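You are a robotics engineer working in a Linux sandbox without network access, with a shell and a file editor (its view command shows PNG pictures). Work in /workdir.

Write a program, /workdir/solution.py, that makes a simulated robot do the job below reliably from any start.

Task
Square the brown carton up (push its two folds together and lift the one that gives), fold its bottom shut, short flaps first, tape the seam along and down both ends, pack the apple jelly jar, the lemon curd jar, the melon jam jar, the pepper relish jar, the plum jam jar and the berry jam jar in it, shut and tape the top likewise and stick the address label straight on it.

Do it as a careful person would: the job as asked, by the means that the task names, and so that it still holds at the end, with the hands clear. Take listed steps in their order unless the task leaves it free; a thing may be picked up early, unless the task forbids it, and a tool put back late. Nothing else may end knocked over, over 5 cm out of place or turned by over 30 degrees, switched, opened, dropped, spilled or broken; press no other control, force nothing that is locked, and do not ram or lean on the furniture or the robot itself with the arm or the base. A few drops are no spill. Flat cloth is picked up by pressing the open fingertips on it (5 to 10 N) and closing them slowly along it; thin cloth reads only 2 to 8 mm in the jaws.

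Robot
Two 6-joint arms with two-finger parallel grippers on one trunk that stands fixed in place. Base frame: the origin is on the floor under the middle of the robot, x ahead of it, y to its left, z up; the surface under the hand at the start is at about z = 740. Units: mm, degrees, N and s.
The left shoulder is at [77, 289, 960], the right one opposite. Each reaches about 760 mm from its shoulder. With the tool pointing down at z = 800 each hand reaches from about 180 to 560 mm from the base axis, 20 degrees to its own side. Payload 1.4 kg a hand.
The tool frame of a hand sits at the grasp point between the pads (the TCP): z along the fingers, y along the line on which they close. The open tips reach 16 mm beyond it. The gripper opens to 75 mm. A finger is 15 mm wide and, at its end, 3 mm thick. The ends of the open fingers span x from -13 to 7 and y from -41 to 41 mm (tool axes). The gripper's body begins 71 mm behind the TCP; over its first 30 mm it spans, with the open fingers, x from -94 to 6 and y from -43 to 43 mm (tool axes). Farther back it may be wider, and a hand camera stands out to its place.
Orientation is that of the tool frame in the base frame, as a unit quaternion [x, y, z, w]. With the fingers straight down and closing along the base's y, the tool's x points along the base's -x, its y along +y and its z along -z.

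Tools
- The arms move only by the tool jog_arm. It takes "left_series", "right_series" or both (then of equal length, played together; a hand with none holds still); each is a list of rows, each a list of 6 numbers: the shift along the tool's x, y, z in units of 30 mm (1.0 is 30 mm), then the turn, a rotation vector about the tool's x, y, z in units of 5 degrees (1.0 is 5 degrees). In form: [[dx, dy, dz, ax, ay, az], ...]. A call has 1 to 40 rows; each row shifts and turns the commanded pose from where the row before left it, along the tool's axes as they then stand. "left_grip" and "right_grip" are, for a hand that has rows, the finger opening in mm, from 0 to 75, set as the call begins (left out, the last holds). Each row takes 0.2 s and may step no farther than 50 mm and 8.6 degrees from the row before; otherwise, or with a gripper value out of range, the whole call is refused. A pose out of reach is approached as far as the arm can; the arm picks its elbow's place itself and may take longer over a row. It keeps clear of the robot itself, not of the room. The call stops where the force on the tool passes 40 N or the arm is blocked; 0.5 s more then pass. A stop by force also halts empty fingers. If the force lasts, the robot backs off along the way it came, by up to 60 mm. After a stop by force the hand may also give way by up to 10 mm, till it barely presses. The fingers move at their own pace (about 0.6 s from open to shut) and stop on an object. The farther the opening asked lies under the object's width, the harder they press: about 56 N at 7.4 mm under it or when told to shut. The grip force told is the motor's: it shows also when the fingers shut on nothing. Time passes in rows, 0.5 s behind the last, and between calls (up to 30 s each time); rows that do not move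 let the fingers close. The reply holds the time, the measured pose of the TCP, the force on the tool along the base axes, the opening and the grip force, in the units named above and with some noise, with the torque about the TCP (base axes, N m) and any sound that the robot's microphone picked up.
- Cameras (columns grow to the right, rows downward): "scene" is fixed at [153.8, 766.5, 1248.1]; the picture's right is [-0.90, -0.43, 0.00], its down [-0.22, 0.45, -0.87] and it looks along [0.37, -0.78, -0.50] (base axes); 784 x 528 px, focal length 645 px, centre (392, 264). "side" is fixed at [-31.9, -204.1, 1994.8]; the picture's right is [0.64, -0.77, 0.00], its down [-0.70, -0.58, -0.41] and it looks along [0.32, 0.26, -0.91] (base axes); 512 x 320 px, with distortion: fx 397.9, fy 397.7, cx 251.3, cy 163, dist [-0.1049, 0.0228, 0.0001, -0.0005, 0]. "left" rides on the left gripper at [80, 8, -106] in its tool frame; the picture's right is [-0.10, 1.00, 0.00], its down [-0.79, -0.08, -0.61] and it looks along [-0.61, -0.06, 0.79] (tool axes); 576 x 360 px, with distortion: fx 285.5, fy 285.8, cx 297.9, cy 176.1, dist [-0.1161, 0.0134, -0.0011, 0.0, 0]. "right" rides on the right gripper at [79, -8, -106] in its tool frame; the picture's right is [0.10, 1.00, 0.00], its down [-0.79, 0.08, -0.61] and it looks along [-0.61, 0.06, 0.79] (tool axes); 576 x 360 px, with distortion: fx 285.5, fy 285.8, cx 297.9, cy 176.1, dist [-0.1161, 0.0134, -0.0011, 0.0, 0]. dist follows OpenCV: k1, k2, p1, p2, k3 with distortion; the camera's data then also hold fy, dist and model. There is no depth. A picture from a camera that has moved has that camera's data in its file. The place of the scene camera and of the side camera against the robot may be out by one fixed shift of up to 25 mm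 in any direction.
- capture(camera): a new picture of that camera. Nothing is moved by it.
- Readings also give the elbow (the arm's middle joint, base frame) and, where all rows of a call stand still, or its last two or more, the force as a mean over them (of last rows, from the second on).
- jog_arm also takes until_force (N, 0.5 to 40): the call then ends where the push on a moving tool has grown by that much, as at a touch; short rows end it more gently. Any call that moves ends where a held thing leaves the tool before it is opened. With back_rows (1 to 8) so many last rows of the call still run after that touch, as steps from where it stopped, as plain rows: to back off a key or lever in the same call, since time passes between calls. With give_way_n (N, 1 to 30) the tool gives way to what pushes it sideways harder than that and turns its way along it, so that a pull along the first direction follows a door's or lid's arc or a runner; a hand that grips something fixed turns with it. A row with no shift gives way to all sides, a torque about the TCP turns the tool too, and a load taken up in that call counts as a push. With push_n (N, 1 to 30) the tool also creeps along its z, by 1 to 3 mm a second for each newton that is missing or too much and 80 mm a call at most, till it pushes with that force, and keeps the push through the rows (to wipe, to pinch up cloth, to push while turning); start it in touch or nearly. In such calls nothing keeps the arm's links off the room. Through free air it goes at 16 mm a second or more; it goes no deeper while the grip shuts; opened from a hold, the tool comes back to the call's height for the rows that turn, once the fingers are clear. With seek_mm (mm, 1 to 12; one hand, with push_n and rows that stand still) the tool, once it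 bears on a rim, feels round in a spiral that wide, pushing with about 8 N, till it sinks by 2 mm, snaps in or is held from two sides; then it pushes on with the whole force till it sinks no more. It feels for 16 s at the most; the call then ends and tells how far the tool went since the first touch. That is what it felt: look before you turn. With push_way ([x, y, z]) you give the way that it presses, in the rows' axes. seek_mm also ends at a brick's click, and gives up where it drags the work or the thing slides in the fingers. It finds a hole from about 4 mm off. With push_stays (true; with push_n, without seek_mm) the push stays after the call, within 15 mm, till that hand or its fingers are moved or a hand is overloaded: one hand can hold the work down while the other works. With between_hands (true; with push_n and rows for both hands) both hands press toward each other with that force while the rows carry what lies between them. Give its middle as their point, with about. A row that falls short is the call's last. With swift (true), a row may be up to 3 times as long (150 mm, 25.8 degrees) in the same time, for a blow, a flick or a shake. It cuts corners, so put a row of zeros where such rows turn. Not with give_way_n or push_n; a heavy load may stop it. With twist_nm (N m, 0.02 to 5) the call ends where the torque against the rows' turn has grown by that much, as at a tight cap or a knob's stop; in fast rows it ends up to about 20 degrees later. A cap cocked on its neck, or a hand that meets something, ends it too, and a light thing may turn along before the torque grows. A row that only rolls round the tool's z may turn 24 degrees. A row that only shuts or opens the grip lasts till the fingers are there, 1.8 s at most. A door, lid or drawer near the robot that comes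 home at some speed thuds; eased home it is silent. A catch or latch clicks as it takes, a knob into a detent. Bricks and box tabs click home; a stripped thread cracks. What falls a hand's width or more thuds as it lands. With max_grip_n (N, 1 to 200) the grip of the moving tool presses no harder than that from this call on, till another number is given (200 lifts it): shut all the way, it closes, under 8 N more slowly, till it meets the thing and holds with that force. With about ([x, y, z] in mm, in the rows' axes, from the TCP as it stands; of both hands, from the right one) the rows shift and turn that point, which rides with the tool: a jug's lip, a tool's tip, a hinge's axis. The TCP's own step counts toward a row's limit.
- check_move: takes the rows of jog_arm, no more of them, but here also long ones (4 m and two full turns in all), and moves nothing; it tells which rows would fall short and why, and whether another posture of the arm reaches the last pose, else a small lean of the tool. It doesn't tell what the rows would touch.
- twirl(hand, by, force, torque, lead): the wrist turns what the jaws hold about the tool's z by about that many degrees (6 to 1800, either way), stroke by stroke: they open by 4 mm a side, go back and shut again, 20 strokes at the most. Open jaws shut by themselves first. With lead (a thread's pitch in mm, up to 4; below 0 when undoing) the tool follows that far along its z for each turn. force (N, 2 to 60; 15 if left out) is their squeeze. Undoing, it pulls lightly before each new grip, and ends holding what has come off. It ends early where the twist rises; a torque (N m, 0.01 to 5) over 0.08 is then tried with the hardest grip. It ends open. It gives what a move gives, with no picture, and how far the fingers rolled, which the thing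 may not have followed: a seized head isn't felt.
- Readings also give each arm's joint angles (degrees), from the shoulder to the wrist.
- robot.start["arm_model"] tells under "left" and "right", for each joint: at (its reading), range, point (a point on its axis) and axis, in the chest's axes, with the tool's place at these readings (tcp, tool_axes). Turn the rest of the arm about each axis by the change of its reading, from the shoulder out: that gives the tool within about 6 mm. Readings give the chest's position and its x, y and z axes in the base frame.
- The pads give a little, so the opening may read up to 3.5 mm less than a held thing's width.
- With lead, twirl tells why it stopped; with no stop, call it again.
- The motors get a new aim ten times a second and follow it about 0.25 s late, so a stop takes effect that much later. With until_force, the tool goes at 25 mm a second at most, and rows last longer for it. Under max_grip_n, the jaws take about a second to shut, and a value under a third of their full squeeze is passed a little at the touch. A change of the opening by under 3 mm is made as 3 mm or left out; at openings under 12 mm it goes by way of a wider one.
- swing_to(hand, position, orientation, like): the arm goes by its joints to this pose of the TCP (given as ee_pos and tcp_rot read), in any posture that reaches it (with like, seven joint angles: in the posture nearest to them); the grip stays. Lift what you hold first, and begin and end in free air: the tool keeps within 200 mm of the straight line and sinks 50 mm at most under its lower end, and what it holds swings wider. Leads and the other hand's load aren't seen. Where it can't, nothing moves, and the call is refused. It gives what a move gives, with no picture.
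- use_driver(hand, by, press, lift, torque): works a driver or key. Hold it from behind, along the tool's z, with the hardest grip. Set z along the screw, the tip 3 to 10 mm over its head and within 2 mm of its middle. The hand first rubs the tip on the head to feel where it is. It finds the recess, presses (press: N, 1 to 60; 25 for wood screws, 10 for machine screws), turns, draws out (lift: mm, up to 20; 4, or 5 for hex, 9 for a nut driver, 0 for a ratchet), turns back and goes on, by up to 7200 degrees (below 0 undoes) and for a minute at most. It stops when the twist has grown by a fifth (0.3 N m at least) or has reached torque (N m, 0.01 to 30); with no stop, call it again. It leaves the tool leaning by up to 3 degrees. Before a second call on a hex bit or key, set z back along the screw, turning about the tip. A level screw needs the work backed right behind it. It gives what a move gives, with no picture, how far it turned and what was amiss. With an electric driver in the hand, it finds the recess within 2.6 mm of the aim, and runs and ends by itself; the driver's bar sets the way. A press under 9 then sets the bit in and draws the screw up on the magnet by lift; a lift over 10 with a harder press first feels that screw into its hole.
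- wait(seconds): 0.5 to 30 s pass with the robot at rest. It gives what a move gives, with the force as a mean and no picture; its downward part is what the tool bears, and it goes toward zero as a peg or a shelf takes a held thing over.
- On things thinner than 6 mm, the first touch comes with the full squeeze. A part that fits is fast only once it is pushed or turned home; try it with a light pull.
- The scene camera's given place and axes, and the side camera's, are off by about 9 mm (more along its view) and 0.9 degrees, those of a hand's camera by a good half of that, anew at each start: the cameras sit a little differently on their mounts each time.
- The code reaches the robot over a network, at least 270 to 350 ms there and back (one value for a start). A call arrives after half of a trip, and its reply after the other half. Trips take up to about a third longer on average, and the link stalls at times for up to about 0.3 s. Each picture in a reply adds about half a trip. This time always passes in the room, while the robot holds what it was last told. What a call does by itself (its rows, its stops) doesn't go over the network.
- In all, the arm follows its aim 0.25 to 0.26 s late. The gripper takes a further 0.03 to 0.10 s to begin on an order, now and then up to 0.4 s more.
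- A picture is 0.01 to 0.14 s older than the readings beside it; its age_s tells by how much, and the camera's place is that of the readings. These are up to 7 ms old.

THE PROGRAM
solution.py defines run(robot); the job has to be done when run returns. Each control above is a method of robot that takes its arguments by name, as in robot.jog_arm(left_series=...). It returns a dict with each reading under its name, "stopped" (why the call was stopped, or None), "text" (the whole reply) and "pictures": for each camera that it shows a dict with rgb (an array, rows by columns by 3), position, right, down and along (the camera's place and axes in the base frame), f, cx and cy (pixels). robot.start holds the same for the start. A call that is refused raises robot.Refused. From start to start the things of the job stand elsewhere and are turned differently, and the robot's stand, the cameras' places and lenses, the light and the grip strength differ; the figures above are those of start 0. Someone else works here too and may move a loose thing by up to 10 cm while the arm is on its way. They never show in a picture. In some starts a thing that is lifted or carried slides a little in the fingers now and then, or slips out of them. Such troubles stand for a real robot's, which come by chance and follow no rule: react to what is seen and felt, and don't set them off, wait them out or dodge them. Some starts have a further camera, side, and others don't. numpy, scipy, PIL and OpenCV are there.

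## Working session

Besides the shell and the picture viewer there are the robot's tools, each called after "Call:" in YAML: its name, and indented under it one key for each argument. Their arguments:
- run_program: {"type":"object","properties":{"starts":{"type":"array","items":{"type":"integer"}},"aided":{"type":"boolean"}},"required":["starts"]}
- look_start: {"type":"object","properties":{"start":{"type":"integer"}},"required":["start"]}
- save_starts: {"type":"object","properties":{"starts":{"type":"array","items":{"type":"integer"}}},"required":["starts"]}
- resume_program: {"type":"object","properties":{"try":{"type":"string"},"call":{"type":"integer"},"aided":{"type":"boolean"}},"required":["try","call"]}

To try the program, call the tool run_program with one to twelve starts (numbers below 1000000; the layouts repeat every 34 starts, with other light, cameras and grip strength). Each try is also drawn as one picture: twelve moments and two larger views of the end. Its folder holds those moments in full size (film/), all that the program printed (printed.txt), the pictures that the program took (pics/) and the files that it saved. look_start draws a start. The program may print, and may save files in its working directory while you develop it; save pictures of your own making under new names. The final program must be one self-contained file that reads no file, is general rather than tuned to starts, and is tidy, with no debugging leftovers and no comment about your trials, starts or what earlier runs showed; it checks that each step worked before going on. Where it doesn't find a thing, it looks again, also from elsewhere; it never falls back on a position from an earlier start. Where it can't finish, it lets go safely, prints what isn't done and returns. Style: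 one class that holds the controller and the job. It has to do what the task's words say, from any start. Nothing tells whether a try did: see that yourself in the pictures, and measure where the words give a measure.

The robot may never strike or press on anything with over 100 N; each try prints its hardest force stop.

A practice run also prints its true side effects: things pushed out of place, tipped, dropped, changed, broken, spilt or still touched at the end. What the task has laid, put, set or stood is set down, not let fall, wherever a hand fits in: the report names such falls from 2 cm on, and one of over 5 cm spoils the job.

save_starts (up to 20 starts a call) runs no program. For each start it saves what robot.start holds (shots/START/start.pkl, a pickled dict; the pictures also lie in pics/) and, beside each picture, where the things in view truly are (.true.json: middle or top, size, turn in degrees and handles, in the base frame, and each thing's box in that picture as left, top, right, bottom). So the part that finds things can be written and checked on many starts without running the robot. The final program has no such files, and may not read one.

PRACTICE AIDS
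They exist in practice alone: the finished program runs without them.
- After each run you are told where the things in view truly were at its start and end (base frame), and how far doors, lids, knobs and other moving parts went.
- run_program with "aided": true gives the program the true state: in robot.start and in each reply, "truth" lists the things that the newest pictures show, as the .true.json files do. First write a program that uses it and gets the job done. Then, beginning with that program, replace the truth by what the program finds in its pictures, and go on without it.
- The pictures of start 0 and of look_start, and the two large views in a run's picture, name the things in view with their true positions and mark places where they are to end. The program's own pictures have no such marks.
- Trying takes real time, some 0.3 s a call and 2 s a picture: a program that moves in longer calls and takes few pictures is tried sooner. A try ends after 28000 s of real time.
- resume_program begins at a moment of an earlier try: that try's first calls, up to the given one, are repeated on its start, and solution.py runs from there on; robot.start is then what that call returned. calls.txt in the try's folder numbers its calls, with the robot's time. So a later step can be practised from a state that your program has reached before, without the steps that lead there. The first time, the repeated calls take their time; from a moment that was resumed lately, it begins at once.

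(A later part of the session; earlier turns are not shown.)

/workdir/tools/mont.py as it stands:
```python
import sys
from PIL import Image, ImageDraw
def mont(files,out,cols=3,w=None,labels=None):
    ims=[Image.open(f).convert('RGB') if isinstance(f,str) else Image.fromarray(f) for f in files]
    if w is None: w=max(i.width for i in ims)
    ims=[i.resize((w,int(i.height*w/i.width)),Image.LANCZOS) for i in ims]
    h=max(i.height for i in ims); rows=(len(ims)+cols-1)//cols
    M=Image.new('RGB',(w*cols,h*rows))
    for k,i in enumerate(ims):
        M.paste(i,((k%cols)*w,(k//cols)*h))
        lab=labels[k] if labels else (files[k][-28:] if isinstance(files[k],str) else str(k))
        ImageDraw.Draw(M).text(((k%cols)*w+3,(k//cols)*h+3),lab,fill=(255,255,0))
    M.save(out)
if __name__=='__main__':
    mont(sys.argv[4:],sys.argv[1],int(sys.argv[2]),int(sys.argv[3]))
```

```bash
cd /workdir; cat src/50_seeing.py src/70_shutting.py
```

```text
    # ------------------------------------------------------------ seeing

    def view_of(self, camera, picture):
        """A picture as a view; a hand's camera is placed by the arm's joints."""
        rgb, f, centre = rectified(picture, self.gains[camera])
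        p, R = camera_pose(picture)
        arms = np.vstack([self.arm_now(hand) for hand in HANDS])
        if camera in HANDS:
            seat, seat_axes = self.seat[camera]
            state = self.links(camera, inverse(camera, p - R @ seat_axes.T @ seat, R @ seat_axes.T)[0])
        else:
            state = (p, R)
        view = self.located(View(camera, rgb, p, R, f, centre, arms, state, {}), self.error)
        if camera in HANDS:
            own = moved(self.balls(camera), *true_pose(camera, state, self.error[camera]))
            arms = np.vstack([own, self.arm_now(OTHER[camera])])
        return view._replace(arms=arms[np.linalg.norm(arms[:, :3] - view.p, axis=1) > arms[:, 3] + 32])

    def located(self, view, error):
        """A view with its camera where the errors put it."""
        if view.camera in HANDS:
            (p, R), (seat, seat_axes) = true_pose(view.camera, view.state, error[view.camera]), self.seat[view.camera]
            mount = error[view.camera][MOUNT]
            return view._replace(p=p + R @ (seat + mount[:3]), R=R @ turn(mount[3:]) @ seat_axes)
        (p, R), off = view.state, error[view.camera]
        return view._replace(p=p + off[:3], R=turn(off[3:]) @ R)

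    def look(self, *cameras):
        return [self.view_of(c, self.robot.capture(camera=c)["pictures"][c]) for c in cameras]

    def viewpoints(self, hand, target, distances):
        """Free way points from which a hand's camera sees a target past the fingers, with their postures."""
        seat, seat_axes = self.seat[hand]
        sight, clearance = seat_axes @ unit(vec(0, -0.2, 1)), self.clearance(hand)
        for azimuth, tilt, roll, distance in product(range(-180, 180, 20), (0.01, 15, 30, 45), range(-180, 180, 30), distances):
            R = lean(azimuth, tilt, roll)
            way = Way(target - R @ (seat + sight * distance), R)
            if (R @ sight)[2] < -0.65:
                q, margin = self.reach(hand, way)
                if margin > 8 and clearance(q) > CLEAR:
                    yield way, q

    def park(self, *hands):
        for hand in hands:
            self.travel(hand, self.parking[hand])

    def choose_parking(self, scene):
        """Places for idle hands from which they hide little of the table from the scene camera."""
        spots = vec(*product(range(300, 601, 50), range(-200, 301, 50), (760, 860)))
        for hand in HANDS:
            ways = [Way(shoulder(hand) + rz(azimuth * SIDE[hand]) @ vec(out, 0, up), lean(azimuth * SIDE[hand], tilt))
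                    for azimuth in (10, 30, 50, 75) for out, up, tilt in ((260, 30, 0), (300, 110, 25), (320, 220, 55))]
            seen = [visible(scene._replace(arms=self.arm(hand, self.reach(hand, way)[0], self.balls(hand))), spots).mean()
                    for way in ways]
            self.parking[hand] = ways[np.argmax(seen + np.linspace(0.05, 0, len(ways)))]

    def tour(self, hand, target, count):
        """Pictures of a target from postures that differ as much as may be."""
        ways, postures = zip(*self.viewpoints(hand, target, (290, 360, 440)))
        postures = np.array(postures) * (1.5, 1.5, 1.5, 1, 1, 0.5)
        chosen = [np.linalg.norm(postures - postures.mean(0), axis=1).argmin()]
        while len(chosen) < count:
            chosen.append(np.linalg.norm(postures[:, None] - postures[chosen], axis=2).min(1).argmax())
        views, last = [], chosen[0]
        while chosen:
            last = chosen.pop(np.linalg.norm(postures[chosen] - postures[last], axis=1).argmin())
            self.travel(hand, ways[last], grip=75)
            self.rest(hand)
            views += self.look(hand)
        self.park(hand)
        return views

    def inspect(self, hand, target, distance=330, rank=0):
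        """A picture of a target, from above if that can be had; rank picks other viewpoints."""
        now = self.posture(hand)
        sight = self.seat[hand][1][:, 2]
        ways = sorted(self.viewpoints(hand, target, (distance, 1.25 * distance, 1.6 * distance)), key=lambda w:
                      np.linalg.norm(w[1] - now) / 2 + 150 * (w[0].R @ sight)[2] + np.linalg.norm(w[0].p - target) / 3)
        if not ways:
            return []
        self.travel(hand, ways[rank * 7 % len(ways)][0])
        self.rest(hand)
        return self.look(hand)

    # ------------------------------------------------------------ finding things

    def candidates(self, name, views, near, reach, step, turns=(0,), count=1):
        """The likeliest places (x, y, yaw) of a thing around a place, each with its score."""
        shape, tone, _ = KINDS[name]
        found = peaks(*search(views, tone, placed(shape, *near),
                              vec(*near[:2], TABLE + 40), reach, step, turns), count)
        return [(near + change, score) for change, score in found]

    def refined(self, name, views, rough):
        """A thing's place fitted to its edges, and the share of them that was found."""
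        shape, tone, _ = KINDS[name]
        points = placed(shape, *rough).points
        views = sorted(views, key=lambda v: -visible(v, points).mean() * unit(v.p - points[0])[2] / np.linalg.norm(v.p - points[0]))
        return fit(views[:6], tone, lambda v: placed(shape, *v), rough,
                   (10, 10, 0 if name in JAR_HUES else 5), (6, 4, 3), slack=1.5)

    def find(self, name, views, near, reach, turns=(0,), step=6, least=0.3):
        """Look for a thing in pictures and note its place; False if it is not there."""
        for rough, score in self.candidates(name, views, near, reach, step, turns):
            where, share = self.refined(name, views, rough)
            self.note(name, score, share)
            if score > least and share > least / 1.5:
                self.places[name] = slits_to_the_left(views, where) if name == "flat" else where
                return True
        return False

    def find_jars(self, views, near, reach):
        """Look for jars, told apart by their lids; gives the places of those seen."""
        seen = {}
        for rough, score in self.candidates("apple jelly", views, vec(*near[:2], 0), reach, 4, count=9):
            where, share = self.refined("apple jelly", views, rough)
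            lid = colours_at(views, np.vstack([circle(vec(*where[:2], JAR_TOP - down), radius).points
                                               for radius, down in ((20, 0), (24, 4))]))
            self.note('jar', score, share)
            if score > 0.2 and share > 0.3 and len(lid):
                hue, saturation, _ = cv2.cvtColor(np.float32(lid[None] / 255), cv2.COLOR_RGB2HSV)[0].T
                votes = {name: np.average(abs(wrap(hue - own)) < 8 + own / 15, weights=ramp(saturation, 0.08, 0.5) + 0.03)
                         for name, own in JAR_HUES.items()}
                name = max(votes, key=votes.get)
                self.note('vote', name, votes[name])
                if votes[name] > 0.45:
                    seen.setdefault(name, where)
        return seen

    # ------------------------------------------------------------ calibrating

    def flat_edges(self, view):
        """The flat carton's edges in a picture whose camera may be some degrees out."""
        tone, rough = lit_card_tone, self.places["flat"]
        start = [*self.candidates("flat", [view], rough, 70, 10, np.arange(-15, 16, 3)), (rough, 0)][0][0]

        def model(v):
            return posed(FLAT_OUTLINE._replace(points=FLAT_OUTLINE.points - Z * TABLE),
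                         vec(v[0], v[1], TABLE + v[3]), turn((v[4], v[5], 0)) @ rz(v[2]))
        values, share = fit([view], tone, model, np.r_[start, NONE], (25, 25, 4, 15, 3, 3), (16, 10, 6, 4, 3), 0)
        return [(view, {"flat": snap(view, tone, model(values), 3)})] if share > 0.5 else []

    def edges_in(self, views, names, reach):
        """For each view the edges near where these things are expected."""
        shapes = {name: placed(KINDS[name].shape, *self.places[name]) for name in names}
        return [(view, {name: snap(self.located(view, self.error), KINDS[name].tone, shapes[name], reach)
                        for name in names}) for view in views]

    def bundle(self, sightings, tips):
        """Fit the errors of arms and cameras, and the things' places, to the edges and fingertips seen."""
        names = list(sightings[0][1])
        start = {**self.error, **{name: self.places[name] for name in names}}
        ends = np.cumsum([len(part) for part in start.values()])[:-1]

        def misses(values):
            trial = dict(zip(start, np.split(values, ends)))
            points = {name: KINDS[name].shape.points @ rz(trial[name][2]).T + (*trial[name][:2], 0) for name in names}
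            out = []
            for view, edges in sightings:
                view = self.located(view, trial)
                out += [misfit(view, points[name], edges[name]) / 3 for name in names]
            for hand, (view, pixels) in tips.items():
                p, R = true_pose(hand, view.state, trial[hand])
                out += [(project(self.located(view, trial), p + FINGERS[:, 0, 1] @ R.T) - pixels).ravel() / 3] * 20
            return np.concatenate(out)
        values = np.concatenate(list(start.values()))
        mean = np.concatenate([part * (name in names) for name, part in start.items()])
        spread = np.concatenate([ARM_SPREAD, ARM_SPREAD, SCENE_SPREAD] + [(90, 90, 20 * (name not in JAR_HUES)) for name in names])
        for scale in (1.5, 0.5, 0.25):
            values = adjust(misses, values, mean, spread, scale, rounds=1)
        for name, part in zip(start, np.split(values, ends)):
            (self.places if name in names else self.error)[name] = part
        self.way = {hand: Way(*self.pose(hand)) for hand in HANDS}
        return np.mean(np.abs(misses(values)) < 0.5)

    def calibrate(self, views, rough):
        """Find the arms' errors and the flat carton from the hands' pictures of it; gives the fingertips' pixels."""
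        found = self.candidates("flat", views[::2], rough, 120, 20, np.arange(-90, 90, 7.5))
        self.require(found, "the flat carton is not to be seen")
        self.places["flat"] = found[0][0]
        tips = {}
        for hand in HANDS:
            own = [view for view in views if view.camera == hand]
            expected = project(own[0]._replace(p=self.seat[hand][0], R=self.seat[hand][1]), FINGERS)
            tips[hand] = own[0], np.array([edges[0, 1] + finger_shift(own, edges) for edges in expected])
        sightings = sum((self.flat_edges(view) for view in views), [])
        self.require(len(sightings) > len(views) / 2, "the flat carton's edges are not clear")
        self.bundle(sightings, tips)
        self.places["flat"] = slits_to_the_left([self.located(view, self.error) for view in views], self.places["flat"])
        self.require(self.bundle(self.edges_in(views, ["flat"], 6), tips) > 0.7, "the pictures of the carton disagree")
        return tips

    def align_scene(self, scene, names):
        """Shift the scene camera so that it sees things about where the hands found them."""
        scene = self.located(scene, self.error)
        results = [search([scene], KINDS[name].tone, placed(KINDS[name].shape, *self.places[name]),
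                          vec(*self.places[name][:2], TABLE), 72, 6) for name in names]
        total = sum(ndimage.maximum_filter(score, (1, 3, 3)) + score for score, _ in results)
        self.error["scene"][:2] -= results[0][1].reshape(-1, 3)[total.argmax(), :2]

    def tours(self):
        """Both hands' pictures of the flat carton, taken while it lay still."""
        for _ in range(3):
            before = self.look("scene")[0]
            found = self.candidates("flat", [before], vec(450, 130, 0), (220, 240), 20, np.arange(-90, 90, 7.5))
            self.require(found, "the flat carton is not to be seen")
            rough = found[0][0]
            views = [view for hand in HANDS for view in self.tour(hand, vec(rough[0], rough[1] + 30 * SIDE[hand] - 30, TABLE), 9)]
            after = self.look("scene")[0]
            spots = vec(*product(range(-240, 241, 4), range(-240, 241, 4), [TABLE + 10])) + (*rough[:2], 0)
            pixels = project(after, spots[visible(after, spots)])
            if np.mean(abs(tone_at(after, lit_card_tone, pixels) - tone_at(before, lit_card_tone, pixels)) > 0.6) < 0.012:
                return views, after, rough
        raise self.Failed("the carton does not lie still")

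    def survey(self):
        """Calibrate arms and cameras and find everything on the table."""
        self.choose_parking(self.view_of("scene", self.robot.start["pictures"]["scene"]))
        self.park(*HANDS)
        views, scene, rough = self.tours()
        tips = self.calibrate(views, rough)
        views = [self.located(view, self.error) for view in views]
        turns = np.arange(-40, 41, 8)
        for rank in range(4):
            for hand, targets in (("right", ((340, -170), (600, -140))), ("left", ((640, 40), (490, 420)))):
                views += sum((self.inspect(hand, vec(*target, TABLE + 40), rank=rank) for target in targets), [])
                self.park(hand)
            self.find("table edge", views, vec(270, 0, 0), (150, 0), least=0.1)
            self.find("leaflet", views, vec(770, 130, 0), (180, 200), turns[2:-2], 14)
            self.find("gun", views, vec(520, 430, 0), (220, 200), turns, 12)
            self.find("label", views, vec(640, -150, 0), (200, 180), turns, 8)
            self.places.update(self.find_jars(views, (500, -50), 340))
            missing = [name for name in KINDS if name not in self.places]
            if not missing:
                break
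        self.require(not missing, "not found: " + ", ".join(missing))
        names = ["flat", "gun", "label", *JAR_HUES]
        self.align_scene(scene, names)
        for reach in (7, 3):
            self.bundle(self.edges_in(views + [scene], names, reach), tips)
        del self.places["clutter"]

    # ------------------------------------------------------------ folding the flaps

    def nip(self, hand, way):
        self.travel(hand, backed(way, 45), grip=32, exact=True)
        self.go(hand, way, step=8)
        self.take(hand, "carton's flap", 2.6)

    def fold_short_flap(self, flap):
        """One hand holds the front flap; the other pushes the carton square and the short flap well in."""
        hand, holder = HANDS[flap], HANDS[1 - flap]
        self.track("right")
        self.park(hand)
        self.nip(holder, nip_front(holder, self.carton))
        if goal := self.better_place(self.shutting_ease):
            self.tow(holder, goal)
        square = sheared(self.carton, 90)

        def pushing(corner, fold, push=0, squaring=0, off=0):
            """With two fingertips on it, the flap and its wall stay in line with the hand."""
            return on_flap(sheared(square, corner), flap, fold, np.interp(fold, (0, 90), (45, 24)), 62,
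                           np.interp(fold, (35, 70), (-6, 0)), off, push, -square.axes[:, 0] * squaring)
        first = min(self.carton.corner, 90)
        self.travel(hand, pushing(first, 0, off=30), grip=48, exact=True)
        stages = [(0, 0, 1), (65, 4, 2), (80, 8, 2.5), (90, 15, 3), (90, 30, 3.5), (90, 50, 4), (90, 70, 4, 1)]
        self.go(hand, *(pushing(max(first, corner), *stage) for corner, *stage in stages), step=6)
        for squaring in (2, 4, 0, 5.5, -2):
            self.go(hand, pushing(90, 82, 4, squaring), pushing(90, 100, 4, squaring), step=6)
            reached = self.miss(hand)[2] < 10 and np.linalg.norm(self.miss(hand)) < 18
            if reached:
                self.go(hand, pushing(90, 112, 4, 1), pushing(90, 124, 4), step=6)
                break
        self.go(hand, *(pushing(90, fold) for fold in (100, 85, 70, 50, 30)), pushing(90, 20, off=30), step=8)
        self.release(holder, 32)
        self.go(holder, backed(self.way[holder], 50))
        self.carton = folded(square, flap, 66) if reached else self.carton
        self.require(reached, "a short flap does not go down")

    def hold_short_flaps(self):
        """The left hand presses the left flap down, and the right one's open fingers take over both short flaps."""
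        carton = self.carton
        holding = [on_flap(carton, LEFT, fold, 64, 30, 15, off, push, slant=20)
                   for fold, off, push in ((45, 25, 0), (60, 0, 0), (80, 0, 3), (90, 0, 5))]
        self.travel("left", holding[0], grip=0, exact=True)
        self.go("left", *holding[1:], step=6)
        self.travel("right", on_short_flaps(carton, 80, 18), grip=75)
        self.go("right", on_short_flaps(carton, 50, 15), exact=True)
        self.go("right", *(on_short_flaps(carton, *stage) for stage in ((24, 9, 1), (13, 4, 2.5), (3, 0, 4))), step=5)
        self.carton = folded(folded(carton, LEFT, 85), RIGHT, 85)
        self.go("left", self.shifted("left", (0, 10, 15)), self.shifted("left", (0, 70, 45)), step=10)

    def fold_front_flap(self):
        """While the left hand holds the carton, the right one leaves the short flaps and pushes the front flap down."""
        carton, hold, n = self.carton, self.way["left"], self.carton.axes[:, 1]

        def pushing(fold, push=0, off=0):
            return on_flap(carton, FRONT, fold, np.interp(fold, (0, 90), (35, 22)), 62, -30, off, push)
        self.go("right", on_short_flaps(carton, 20), on_short_flaps(carton, 105, 15))
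        self.go("right", raised(pushing(0, off=22), 38), pushing(0, off=22), grip=50, exact=True)
        ways = [pushing(*stage) for stage in ((0, 1), (8, 3), (18, 5), (30, 6), (48, 6.5), (65, 8), (80, 8), (92, 9))]
        self.move({"right": ways, "left": [hold._replace(force=hold.force - 0.8 * n * (way.force @ n)) for way in ways]}, step=6)
        reached = self.miss("right")[2] < 10
        self.go("right", pushing(70, 2), pushing(45), pushing(40, off=25), step=6)
        self.require(reached, "the front flap does not go down")
        self.carton = folded(carton, FRONT, 49)

    def fold_long_flaps(self):
        """The left hand turns the back flap over the short ones and holds the carton by it, till
        the right one has folded the front flap and holds both shut."""
        self.shift(self.shutting_ease, 2)
        front, back = np.maximum(self.carton.upper[FRONT:], 6)
        if front < 25:
            self.hold_short_flaps()
        self.nip("left", nip_back(self.carton, back))
        self.go("left", *(nip_back(self.carton, fold, fold / 28) for fold in np.linspace(back, 75, 7)), step=6)
        self.carton = folded(self.carton, BACK, 45)
        if front < 25:
            self.fold_front_flap()
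        carton = self.carton
        self.travel("right", raised(on_long_flaps(carton, 45), 28), grip=44, exact=True)
        self.go("right", *(on_long_flaps(carton, *stage) for stage in ((48, 0), (58, 3), (66, 6), (74, 8))), step=5)
        self.go("left", nip_back(carton, 75))
        self.release("left", 14)
        self.go("left", backed(self.way["left"], 50))
        self.go("right", on_long_flaps(carton, 82, 11), on_long_flaps(carton, 90, 14), step=5)
        self.carton = carton._replace(upper=vec(89, 89, 50, 50))
        self.require(abs(self.miss("right")[2] - 6) < 8 and np.linalg.norm(self.miss("right")) < 22, "the long flaps do not go down")

    # ------------------------------------------------------------ taping

    def take_gun(self, grasp):
        self.approach("left", "gun", lambda gun: raised(on_gun(gun, grasp), 75), 75)
        way = on_gun(self.places["gun"], grasp)
        self.go("left", raised(way, 45), way, step=10, exact=True)
        self.take("left", "gun", 21.8, 3.8, grasp.R.T @ (vec(20, 0, GUN_MIDDLE) - grasp.p),
                  moved(GUN_BALLS, -grasp.R.T @ grasp.p, grasp.R.T))
        self.go("left", raised(way, 20), step=8)

    def put_gun(self, gun, grasp):
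        way = on_gun(gun, grasp)
        self.travel("left", raised(way, 20), exact=True)
        self.set_down("left", way, 75)
        self.places["gun"] = gun
        self.go("left", raised(way, 75))

    def ready_gun(self):
        """Lay the gun so that the left hand can take it the way it is used, away from the carton."""
        self.park("right")
        self.seek("left", "gun")
        if self.gun_home is None:
            self.gun_home = self.places["gun"]
        room, edge = self.room("left", 75, ["gun", "table"]), self.places["table edge"][0]
        hub = vec(*self.gun_home[:2], 0) + rz(self.gun_home[2]) @ HUB
        beside = np.vstack([moved(hand_balls("left", 50), *clasp("left", vec(390, -20, 815), 0, roll, 30)[:2]) for roll in (-30, 60)])

        def merit(gun):
            ways = [raised(on_gun(gun, grasp), up) for grasp in (GUN_CARRY, GUN_USE) for up in (0, 75)]
            blocks = placed_blocks(KINDS["gun"].solid, vec(*gun[:2], 0), rz(gun[2]))
            return min(room(*ways), self.room_for(blocks, ["gun"]), 12) + min(block_gap(beside, stacked(blocks)), CLEAR) / 10
        guns = [vec(*(vec(x, y, 0) - rz(yaw) @ HUB)[:2], yaw) for x, y, yaw in
                product(np.arange(edge + 70, 580, 30), hub[1] - np.arange(0, 100, 30), range(-100, -19, 10))]
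        gun = max(guns, key=lambda gun: merit(gun) - np.linalg.norm(gun - self.gun_home) / 200)
        self.take_gun(GUN_CARRY)
        self.put_gun(gun, GUN_CARRY)

    def return_gun(self):
        self.take_gun(GUN_CARRY)
        self.put_gun(self.gun_home, GUN_CARRY)
        self.seek("left", "gun")
        off = self.places["gun"] - self.gun_home
        self.require(np.linalg.norm(off[:2]) < 25 and abs(wrap(off[2])) < 12, "the gun is not back in its place")

    def roll_on_top(self, start, end):
        """Press the roller on the seam and draw it along."""
        carton = self.carton
        sunk = self.feel({"left": rolling(carton, start, ON_TOP, 18, -3 * Z)})["left"]
        self.require(abs(sunk) < 15, "the gun did not come down on the seam")
        self.go("left", *(rolling(carton, along, ON_TOP - sunk, 18, -5.5 * Z) for along in (start, end)), step=6)
        self.go("left", rolling(carton, end - 4, ON_TOP - sunk + 2, 18))

    def roll_on_end(self, hand, heights, slope, hold):
        """Press the roller on the end wall at that hand's side and draw it along, while the right hand holds the carton."""
        carton, side = self.carton, SIDE[hand]
        for up, push in ((heights[0], 1.5), (heights[0], 4.5), (heights[1], 4.5), (heights[1], 0)):
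            way = rolling(carton, -side * ON_END, up, slope, X * side * push)
            self.move({"left": [way], "right": [hold._replace(force=hold.force - way.force / 2)]}, step=3.5)

    def tack(self):
        """A short strip of tape keeps the long flaps shut when the right hand leaves them."""
        if not self.way["right"].force.any():
            self.fold_long_flaps()
        self.take_gun(GUN_USE)
        carton = self.carton
        self.travel("left", rolling(carton, -220, 110, 15))
        self.go("left", rolling(carton, -150, 105, 18), rolling(carton, -20, 88, 18), exact=True)
        self.roll_on_top(-20, -88)
        self.go("left", rolling(carton, -110, 80, 18), rolling(carton, -240, 90, 15), step=8)
        self.go("right", on_long_flaps(carton, 90), raised(on_long_flaps(carton, 90), 70), step=8)
        self.carton = carton._replace(upper=np.full(4, 90.0))

    def tape(self):
        """One strip up the right end, along the seam and down the left end."""
        if self.holding:
            self.track("right")
        else:
            self.shift(self.shutting_ease, 2)
            self.take_gun(GUN_USE)
        carton = self.carton
        self.travel("right", on_front_edge(carton, 25), grip=0, exact=True)
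        sunk = self.feel({"right": on_front_edge(carton, 0, -3 * Z)})["right"]
        self.require(abs(sunk) < 12, "the hand did not come down on the carton")
        hold = on_front_edge(carton, -sunk, -9 * Z)
        self.go("right", hold)
        self.go("left", *(rolling(carton, *stage) for stage in ((-150, 100, 15, NONE, 15), (0, 95, 15, NONE, 15), (140, 84, 20),
                                                                (140, 55, 16), (136, 2, 15))), exact=True)
        self.roll_on_end("right", (2, 42), 15, hold)
        self.go("left", rolling(carton, 128, 74, 17), rolling(carton, 100, 74, 18), step=5)
        self.roll_on_top(97, -88)
        self.go("left", rolling(carton, -105, 75, 25), rolling(carton, -130, 70, 40), rolling(carton, -132, 38, 50), step=5)
        self.roll_on_end("left", (36, -1), 50, hold)
        self.go("left", rolling(carton, -230, 30, 30), rolling(carton, -260, 110, 15), step=10)
        self.go("right", on_front_edge(carton, 0), on_front_edge(carton, 60), step=8)
        self.park("right")
        self.put_gun(self.places["gun"], GUN_USE)
```

```bash
cd /workdir; cat src/75_turning.py; cat dev.py; cat tools/go.sh tools/lg.sh tools/tr.sh; ls runs | tail -20; nproc; free -g
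```

```text
    # ------------------------------------------------------------ turning the carton over

    def clasps(self, grip_point, goal, roll):
        """The carton, lifted by a point of its ends and tipped a quarter turn away from the robot
        onto a place, step by step; with each step the pivot, the azimuth and the hands' roll."""
        carton, steps = self.carton, []
        for t, up in [(0, 0), *((t, 12) for t in np.linspace(0, 1, 11)), (1, -3)]:
            left = max(0, 1 - 2 * t)
            axes = rz(heading(carton) * left) @ ry(90 * t) @ rz(-heading(carton)) @ carton.axes
            pivot = within(carton, *grip_point) * left + vec(*goal, 0) * (1 - left)
            between = resting(carton._replace(centre=pivot - axes @ grip_point, axes=axes))
            steps.append((between, within(between, *grip_point) + Z * up, heading(carton) * left, roll - 90 * t))
        return steps

    def quarter_turn(self, grip_point, wanted):
        """Tip the carton between both hands, and put it down near a place."""
        rooms = {hand: self.room(hand, 50, ["carton", "table"]) for hand in HANDS}
        edge = self.places["table edge"][0]

        def merit(goal, steps):
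            hands = min(rooms[hand](*(clasp(hand, *steps[k][1:], off) for k, off in ((0, 16), (4, 0), (8, 0), (-1, 16))))
                        for hand in HANDS)
            space = min(self.room_for(carton_blocks(carton), ["carton"]) for carton, *_ in steps[3::3])
            return min(hands, 15) + 3 * min(hands, 2) + 2 * min(space, steps[-1][0].centre[0] - edge - 45, 12) \
                - np.linalg.norm(goal - wanted) / 8
        self.shift(lambda carton: 2 * max(self.ease(carton, lambda carton: [
            (hand, clasp(hand, within(carton, *grip_point), heading(carton), roll, off)) for hand in HANDS for off in (0, 16)])
            for roll in ROLLS), 6)
        plans = [(goal, self.clasps(grip_point, goal, roll))
                 for goal, roll in product(vec(*product(range(340, 461, 20), (-20, 0, 20))), ROLLS)]
        steps = max(plans, key=lambda plan: merit(*plan))[1]
        for hand in HANDS:
            self.travel(hand, clasp(hand, *steps[0][1:], 16), grip=50)
        self.settle(*HANDS)
        self.move({hand: [clasp(hand, *steps[0][1:], 5), clasp(hand, *steps[0][1:], 1, 8)] for hand in HANDS}, step=4)
        self.move({hand: [clasp(hand, *step[1:], 1, 8) for step in steps[1:]] for hand in HANDS}, step=8, swing=3)
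        self.carton = steps[-1][0]
        self.move({hand: [clasp(hand, *steps[-1][1:], off) for off in (4, 16)] for hand in HANDS}, step=8)

    def tip_over(self):
        self.quarter_turn(vec(0, -15, 0), (410, 0))

    def set_upright(self):
        self.quarter_turn(vec(0, 0, -22), self.best_place(upright(410, -20, lower=90), self.packing_ease).centre[:2])
        self.carton = upright(*self.carton.centre[:2], lower=90)

    # ------------------------------------------------------------ the label

    def label_ways(self, label):
        """The way to pinch the label's free end, and to peel it off."""
        edge = vec(*label[:2], LABEL_HEIGHT - 9) - rz(label[2]) @ X * LABEL_SIZE[0] / 2
        return [level_hand(edge + rz(label[2]) @ vec(forth, 0, up), label[2]) for forth, up in
                ((-45, 60), (-30, 0), (14, 0), (14, 12), (5, 20), (-20, 30), (-40, 50), (-50, 90), (-50, 130))]

    def make_room_for_label(self):
        self.park("left")
        self.seek("right", "label")
        hand = np.vstack([self.arm("right", self.reach("right", way)[0], hand_balls("right", 44))
                          for way in self.label_ways(self.places["label"])])
        self.shift(lambda carton: min(block_gap(hand, stacked(carton_blocks(carton))), self.ease(carton, label_needs)))

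    def stick_label(self):
        """Lay the label along the back flap; the left hand presses it down while the right one slides out."""
        carton = self.carton
        self.approach("right", "label", lambda label: self.label_ways(label)[0], 44)
        _, before, pinch, *peel = self.label_ways(self.places["label"])
        self.go("right", before, exact=True)
        self.go("right", pinch, step=6)
        self.take("right", "address label", 0.35, balls=[0, 0, 60, 45])
        self.go("right", *peel, step=5)
        lay, press = partial(laying, carton), partial(on_label, carton)
        self.travel("right", lay(20, 100), exact=True)
        self.go("right", lay(20, 70), exact=True)
        self.go("right", lay(20, 58), lay(26, 45), lay(34, 25), lay(37, 8), step=5)
        self.carried["right"] = np.zeros((0, 4))
        self.travel("left", press(-40, 30), grip=0, exact=True)
        self.go("left", press(-40, 0, 4), press(-40, 0, 8), step=5)
        self.go("left", press(-40, 15), press(-8, 25), press(-8, 0, 4), press(-8, 0, 9), step=5)
        self.release("right", 10)
        self.go("right", *(lay(*stage) for stage in ((50, 10), (65, 10), (80, 12), (100, 20), (130, 40))), step=4)
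        self.go("left", press(-8, 25), press(38, 25), press(38, 0, 4), press(38, 0, 8), step=5)
        self.go("left", press(38, 25), press(-60, 70), step=8)
"""Development harness: logs, compares with the truth (aided runs), saves states and views."""
import os; os.environ.setdefault("OMP_NUM_THREADS","1"); os.environ.setdefault("OPENBLAS_NUM_THREADS","1")
import sys,glob,pickle,os,time,traceback; sys.path.insert(0,'/workdir')
from packer import *
import packer; cv2.setNumThreads(1)
np.set_printoptions(precision=1,suppress=True,linewidth=220)
LOG=None; T0=time.time()
def log(*a):
    global LOG
    if LOG is None: LOG=open('log.txt','w')
    print(*[round(float(x),2) if isinstance(x,(float,np.floating)) else x for x in a],file=LOG,flush=True)
def parts(th,fl):
    e,n,a=np.eye(3); s=cos(th)*e+sin(th)*n; si=sin(th)*e-cos(th)*n
    W={'front':(105*e,n,89,51.5),'back':(105*e+150*s,-n,89,51.5),'left':(75*s,si,85,47.5),'right':(210*e+75*s,-si,85,47.5)}
    o={}
    for k,(c,inn,far,h) in W.items():
        o['brown carton'+('' if k=='front' else f' {k} wall')]=c
        for end,sg in(('bottom',1),('top',-1)):
            nm=f'brown carton {k} {end} flap'; f=fl.get(nm,0); o[nm]=c+sg*a*(h+(far-h)*cos(f))+inn*(far-h)*sin(f)
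    return o
def tube(F):
    """centre, frame (e,n,a), corner from fresh truth"""
    th=[t['now'] if 'back' not in k else 180-t['now'] for k,t in F.items() if k.endswith(' wall')]
    if not th: return None
    th=np.mean(th); P=parts(th,{k:t['now'] for k,t in F.items() if 'flap' in k}); ks=[k for k in P if k in F]
    if len(ks)<3: return None
    A=np.array([P[k] for k in ks]); B=np.array([F[k]['centre'] for k in ks],float)
    R=Rotation.align_vectors(B-B.mean(0),A-A.mean(0))[0].as_matrix(); o=B.mean(0)-R@A.mean(0)
    return o+R@vec(105+75*cos(th),75*sin(th),0),R,th
def true_places(T):
    P={k:vec(*T[k+' jar']['centre'][:2],0) for k in JAR_HUES if k+' jar' in T}
    if 'red tape gun' in T: P['gun']=vec(*T['red tape gun']['centre'][:2],T['red tape gun']['yaw'])
    if 'address label' in T: P['label']=vec(*T['address label']['centre'][:2],wrap(T['address label']['yaw']+90))
    if 'brown carton' in T:
        c=T['brown carton']; P['flat']=np.r_[np.array(c['centre'][:2])+rz(c['yaw'])[:2,0]*75,wrap(c['yaw']+90)]
    return P
class Counter:
    def __init__(s,robot): s.r=robot; s.n=0; s.T={}; s.F={}; s.moved=True; s.clock=0
    def __getattr__(s,k):
        f=getattr(s.r,k)
        if k in('start','Refused'): return f
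        def g(*a,**kw):
            s.n+=1; r=f(*a,**kw); s.clock=r.get('clock',s.clock)
            if k!='capture': s.moved=True
            else:
                if s.moved: s.F={}
                s.moved=False
                for t in r.get('truth') or []: s.T[t['name']]=s.F[t['name']]=t
            ex=[l for l in r['text'].split('\n') if l and not l.startswith(('clock','left_','right_','chest','left joints','right joints','stops so far','stopped in'))] if k!='capture' else []
            if ex or r.get('stopped'): log('   !!',s.n,(r.get('stopped') or '')[:120],ex)
            return r
        return g
class Stop(Exception): pass
class Dev(Packer):
    verbose=False; upto=None; strict=False; gauge=NONE; index=0
    def __init__(s,robot,state=None,**options):
        robot=Counter(robot)
        if robot.start['clock']>5:
            def off(f):
                d=pickle.load(open(f,'rb')); r=d['reading']
                return abs(d.get('clock',r['clock'])-robot.start['clock'])+sum(np.abs(np.subtract(r[h+'_ee_pos'],robot.start[h+'_ee_pos'])).sum() for h in HANDS)
            n=os.getcwd().split('_start')[1]
            f=min([f for f in glob.glob(f'/workdir/runs/*_start{n}/*.state') if int(f.split('/')[3][:3])>82],key=off); log('resumed',f,off(f)); state=f[14:-6]
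        if state:
            s.__dict__.update(pickle.load(open('/workdir/runs/'+state+'.state','rb'))); robot.n=s.calls; robot.T=s.T; s.robot=robot
        else: super().__init__(robot)
        s.options=options; s.seen=[]
    def note(s,*w):
        log('  ',s.robot.n,*w)
        if w[0]=='TROUBLE':
            log('     at',[f'{f.name}:{f.lineno}' for f in traceback.extract_tb(w[2].__traceback__) if f.filename.endswith('packer.py')][1:])
            s.tell('trouble')
            if s.options.get('strict'): raise Stop()
    def ours(s,p):
        "a true place in the program's frame"
        return rz(s.gauge[2])@(vec(*p[:2],0)-(450,0,0))+(450+s.gauge[0],s.gauge[1],0)+Z*p[2]
    def true_carton(s):
        t=tube(s.robot.F)
        if not t: return None
        c,R,th=t; return s.ours(c),rz(s.gauge[2])@R,th,{''.join(w[0] for w in k[13:].split())[:2]:round(t['now']) for k,t in sorted(s.robot.F.items()) if 'flap' in k}
    def tell(s,tag,capture=True):
        if capture: s.robot.capture(camera='scene')
        t=s.true_carton()
        if t:
            c,R,th,fl=t; tilt=np.degrees(np.arccos(min(1,np.abs(R[2]).max())))
            log('   T',tag,c,f'yaw {atan(R[0,0],-R[1,0]):.1f} tilt {tilt:.0f} corner {th:.0f}',*[f'{k}={v}' for k,v in fl.items()])
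        if s.packed and t:
            J={k[:3]:R.T@(s.ours(vec(*s.robot.F[k+' jar']['centre']))-c) for k in s.packed if k+' jar' in s.robot.F}
            if J: log('   J',*[f'{k}{np.round(v*(1,-1,-1) if R[2,2]<0 else v)}' for k,v in J.items()])
    def survey(s):
        super().survey(); P=true_places(s.robot.T); ks=[k for k in P if k in s.places]
        def res(g): s.gauge=g; return np.concatenate([(s.ours(P[k])-s.places[k])[:2] for k in ks])
        if ks:
            s.gauge=least_squares(res,NONE,loss='soft_l1').x
            log('gauge',s.gauge,*[f'{k[:3]}{s.off(k,P[k])}' for k in ks])
        log({k:v for k,v in s.places.items() if k not in JAR_HUES})
    def off(s,k,p):
        d=s.places[k]-s.ours(p); return np.r_[d[:2],0 if k in JAR_HUES else wrap(d[2]-s.gauge[2])]
    def look(s,*c):
        v=super().look(*c); s.seen=(s.seen+v)[-6:]; return v
    def locate(s,name,views,reach):
        before=s.places[name]; ok=super().locate(name,views,reach); P=true_places(s.robot.F)
        log('  ',s.robot.n,'locate',name,reach,ok,s.places[name],'moved',s.places[name]-before,'err',s.off(name,P[name]) if name in P else None)
        return ok
    def find(s,name,views,*a,**k):
        ok=super().find(name,views,*a,**k); return ok
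    def track(s,hand,*others):
        s.seen=[]; guess=(s.carton,*others)
        try: super().track(hand,*others)
        finally:
            c=s.carton; log('   E',s.robot.n,'track',c.centre,f'yaw {heading(c):.1f} corner {c.corner:.0f}',c.upper); s.tell('track',False)
            pickle.dump(dict(views=[v._replace(tones={}) for v in s.seen],guess=guess,result=c,truth=s.true_carton()),open(f'track{s.robot.n:03d}.pkl','wb'))
        s.save(f'{s.index}_{s.robot.n}')
    def feel(s,ways,tries=2):
        d=super().feel(ways,tries); log('  ',s.robot.n,'feel',{h:round(float(x),1) for h,x in d.items()}); return d
    def take(s,hand,name,*a,**k):
        try: super().take(hand,name,*a,**k)
        finally: log('  ',s.robot.n,'take',hand,name,s.opening(hand),'miss',s.miss(hand))
    def play(s,aims,*a,**k):
        if time.time()-T0>s.options.get('limit',4500): log('TIME LIMIT'); raise Stop()
        super().play(aims,*a,**k)
        if s.options.get('verbose') and s.robot.n>=s.options.get('since',0):
            where=[f'{f.name}:{f.lineno}' for f in traceback.extract_stack()[::-1] if f.filename.endswith('packer.py') and f.name not in('move','go','play','feel','settle','travel','rest','grip')][:1]
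            log('      ',s.robot.n,*where,*[f'{h[0]} {s.point(h,s.way[h].at)} miss {s.miss(h)} op {s.opening(h)}' for h in aims])
            if s.options['verbose']>1 and any(s.way[h].force.any() or s.holding for h in aims): s.tell('')
    def go(s,hand,*ways,**k):
        if s.options.get('split') and len(ways)>1 and (s.holding or any(w.force.any() for w in ways)):
            for w in ways[:-1]: super().go(hand,w,**{**k,'exact':False})
            ways=ways[-1:]
        super().go(hand,*ways,**k)
    def mark(s,name):
        s.reading=s.robot.wait(seconds=0.5); s.save(name); log('MARK',name,'call',s.calls,'t',s.reading['clock'])
    def save(s,name):
        s.calls=s.robot.n; s.T=s.robot.T; s.reading={k:v for k,v in s.reading.items() if k not in('pictures','truth')}; s.clock=s.robot.clock
        pickle.dump({k:v for k,v in s.__dict__.items() if k not in('robot','seen','options')},open(name+'.state','wb'))
    def seek(s,*a):
        super().seek(*a); s.save(f'{s.index}_{s.robot.n}')
    def steps(s):
        def wrapped(k,text,step):
            def f():
                if k>=s.options.get('upto',99): raise Stop()
                log('==',k,text); t=time.process_time(); step(); s.tell('end'); s.index=k+1; log('   cpu',time.process_time()-t,'wall',round(time.time()-T0)); s.mark(str(k+1))
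            return text,f
        return [wrapped(k,*st) for k,st in enumerate(super().steps())][s.index:]
def runner(state=None,cls=None,**options):
    def run(robot):
        try: (cls or Dev)(robot,state,**options).work()
        except Stop: pass
        except Exception: log(traceback.format_exc()); print('CRASH')
    return run
#!/bin/bash
# go.sh 'runner arguments'
cd /workdir; ./build.sh; python -c "import packer" || exit 1
printf "import sys; sys.path.insert(0,'/workdir')\nfrom dev import runner\nrun=runner($1)\n" > solution.py
#!/bin/bash
# lg.sh run from to [width]: compact log between calls
awk -v a=$2 -v b=$3 '{n=($1=="!!"||$1=="E")?$2:$1} n~/^[0-9]+$/{c=n+0} c>=a&&c<=b' /workdir/runs/$1/log.txt | grep -v " jar 0\| vote \|carton 36 0\|  cpu\| park:\| inspect:" | python3 -c "
import sys,re
for l in sys.stdin:
    l=re.sub(r' op [0-9.]+','',l); l=re.sub(r'(-?\d+\.\d*)',lambda m:str(round(float(m[1]))),l); print(re.sub(r' +',' ',l).replace('[ ','[').replace(' ]',']').replace(' miss','').strip()[:${4:-150}])"
#!/bin/bash
# troubles of a batch
cd /workdir
for d in $(ls -d runs/$1_start* | sort -t t -k3 -n); do echo "## $d $(grep -o 'wall [0-9]*' $d/log.txt | tail -1) $(grep MARK $d/log.txt | awk '{printf "%s>%s ",$2,$4}' | tail -c ${2:-60})"; grep -A1 "TROUBLE\|TIME LIMIT\|Traceback" $d/log.txt | grep -v "^--" | paste - - | sed "s/  */ /g; s/TROUBLE //; s/'//g" | cut -c1-190; done
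106_start0
107_start0
108_start0
109_start0
110_start0
111_start0
112_start0
113_start0
114_start1
114_start10
114_start12
114_start17
114_start18
114_start2
114_start20
114_start21
114_start26
114_start3
114_start5
114_start7
2
               total        used        free      shared  buff/cache   available
Mem:               3           0           3           0           0           3
Swap:              0           0           0
```

```bash
cd /workdir; tools/lg.sh 114_start2 283 345 170
```

```text
E 287 track [376 -47 866] yaw 0 corner 87 [2 66 -2 2]
T track [376 -46 866] yaw -1 tilt 0 corner 87 bb=1 fb=-1 lb=0 rb=106
289 nip:1782 r [300 -136 1011] [1 1 -1]
290 nip:1782 r [298 -136 1011] [-2 0 -1]
291 nip:1782 r [299 -136 1012] [0 0 0]
292 nip:1783 r [301 -112 973] [1 0 -1]
293 take:1476 r [301 -112 973] [2 0 -1]
293 take right carton's flap 2 [2 0 -1]
294 fold_short_flap:1801 l [376 99 976] [3 0 0]
295 fold_short_flap:1801 l [372 100 975] [-1 0 -1]
296 fold_short_flap:1803 l [367 17 944] [-9 7 0]
297 fold_short_flap:1805 l [370 12 908] [-7 10 -4]
298 fold_short_flap:1808 l [375 12 883] [-2 4 -4]
299 fold_short_flap:1810 l [370 81 984] [-2 0 -2]
300 release:1483 r [302 -111 971] [3 1 -3]
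301 fold_short_flap:1812 r [300 -139 1014] [0 0 -2]
T end [380 -45 866] yaw 0 tilt 0 corner 87 bb=0 fb=-1 lb=97 rb=67
MARK 7 call 303 t 786
== 7 fold the bottom's long flaps
E 308 track [381 -48 866] yaw 0 corner 87 [64 51 0 1]
T track [380 -45 866] yaw 0 tilt 0 corner 87 bb=0 fb=-1 lb=97 rb=67
309 hold_short_flaps:1821 l [398 61 963] [2 1 4]
310 hold_short_flaps:1821 l [394 60 954] [-2 -1 -5]
311 hold_short_flaps:1821 l [395 60 956] [-1 -1 -3]
312 hold_short_flaps:1822 l [393 31 916] [-1 3 -7]
313 hold_short_flaps:1823 r [356 -67 994] [0 -1 -2]
314 hold_short_flaps:1824 r [358 -65 962] [2 -1 -4]
315 hold_short_flaps:1824 r [354 -65 962] [-2 -1 -4]
316 hold_short_flaps:1824 r [357 -61 966] [0 2 0]
317 hold_short_flaps:1825 r [357 -55 914] [1 -6 -5]
318 hold_short_flaps:1827 l [393 97 969] [-1 -1 1]
319 nip:1782 l [450 81 988] [0 0 -1]
320 nip:1783 l [452 41 972] [0 -1 4]
321 take:1476 l [453 40 972] [0 -2 4]
321 take left carton's flap 2 [0 -2 4]
322 fold_long_flaps:1852 l [408 41 932] [-1 -1 2]
323 fold_front_flap:1835 r [357 -64 1024] [0 -1 3]
324 fold_front_flap:1836 r [274 -15 980] [1 0 0]
325 fold_front_flap:1838 r [326 -17 923] [-41 -2 -2] l [423 44 931] [13 3 0]
326 fold_front_flap:1840 r [318 -16 986] [0 -2 -2]
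327 fold_long_flaps:1857 r [365 -135 986] [1 -1 0]
328 fold_long_flaps:1858 r [360 -140 927] [-19 -6 -8]
329 fold_long_flaps:1859 l [423 45 931] [13 3 0]
330 release:1483 l [419 43 933] [10 2 2]
331 fold_long_flaps:1861 l [390 84 944] [4 -1 7]
332 fold_long_flaps:1862 r [365 -163 879] [-17 -30 -41]
332 TROUBLE fold the bottom's long flaps the long flaps do not go down
at ['fold_long_flaps:1864', 'require:956']
T trouble [409 -7 866] yaw 25 tilt 0 corner 88 bb=62 fb=13 lb=88 rb=89
334 release:1483 l [389 84 945] [3 -1 8]
335 withdraw:2082 l [374 109 968] [0 -2 0]
336 release:1483 r [364 -163 878] [-17 -30 -42]
337 withdraw:2082 r [382 -155 968] [0 -2 1]
== 7 fold the bottom's long flaps
E 344 track [402 -6 866] yaw 28 corner 87 [94 84 18 55]
T track [403 -5 866] yaw 28 tilt 0 corner 88 bb=44 fb=13 lb=88 rb=88
```

```bash
cd /workdir; tools/lg.sh 114_start3 335 372 170; cat tools/pic.py
```

```text
340 carton 120 0
E 344 track [394 -52 866] yaw 0 corner 87 [68 68 1 2]
T track [396 -52 866] yaw 0 tilt 0 corner 87 bb=0 fb=0 lb=106 rb=66
345 hold_short_flaps:1821 l [410 58 960] [1 2 1]
346 hold_short_flaps:1821 l [410 56 959] [0 0 0]
347 hold_short_flaps:1822 l [404 25 918] [-4 1 -5]
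348 hold_short_flaps:1823 r [369 -72 996] [-1 -2 0]
349 hold_short_flaps:1824 r [369 -68 966] [0 0 0]
350 hold_short_flaps:1825 r [368 -58 912] [-1 -6 -7]
351 hold_short_flaps:1827 l [409 94 968] [1 0 0]
352 nip:1782 l [464 77 989] [0 0 0]
353 nip:1783 l [466 38 971] [0 0 3]
354 take:1476 l [468 37 971] [2 0 3]
354 take left carton's flap 2 [2 0 3]
355 fold_long_flaps:1852 l [420 38 931] [-2 1 0]
356 fold_front_flap:1835 r [369 -67 1022] [0 0 1]
357 fold_front_flap:1836 r [283 -20 978] [-3 0 -2]
358 fold_front_flap:1836 r [285 -20 981] [-2 0 1]
359 fold_front_flap:1836 r [287 -20 981] [0 -1 1]
360 fold_front_flap:1838 r [374 -20 926] [-5 -1 2] l [421 38 930] [-2 0 -1]
361 fold_front_flap:1840 r [331 -22 983] [0 -2 -4]
362 fold_long_flaps:1857 r [379 -139 983] [2 -1 -3]
363 fold_long_flaps:1857 r [378 -139 987] [1 -1 1]
364 fold_long_flaps:1858 r [403 -138 938] [12 -1 3]
365 fold_long_flaps:1859 l [421 38 928] [-1 0 -2]
366 release:1483 l [421 38 929] [-2 0 -2]
367 fold_long_flaps:1861 l [398 81 935] [-2 0 -2]
368 fold_long_flaps:1862 r [406 -138 929] [12 0 9]
T end [397 -51 866] yaw 1 tilt 0 corner 87 bb=88 fb=90 lb=90 rb=90
MARK 8 call 370 t 987
== 8 tack the bottom
371 approach:1439 l [435 462 822] [1 0 2]
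372 approach:1439 l [432 462 820] [-2 0 0]
"""pic.py width cols run_start:call[,call] ... -> tmp/m.png (the capture at or just before these calls)"""
import sys,glob,os; sys.path.insert(0,'/workdir/tools')
from mont import mont
def pics(run):
    calls=[int(l.split()[0].rstrip(':.')) for l in open(f'/workdir/runs/{run}/calls.txt') if 'capture' in l]
    files=sorted((f for f in glob.glob(f'/workdir/runs/{run}/pics/*.png') if not os.path.basename(f).startswith('000_')),key=lambda f:int(os.path.basename(f).split('_')[0]))
    return dict(zip(calls[len(calls)-len(files):],files))
if __name__=='__main__':
    F=[];L=[]
    for a in sys.argv[3:]:
        run,cs=a.split(':'); P=pics(run)
        for c in map(int,cs.split(',')):
            k=max(k for k in P if k<=c); F.append(P[k]); L.append(f'{run} {k}')
    mont(F,'/workdir/tmp/m.png',int(sys.argv[2]),int(sys.argv[1]),L)
```

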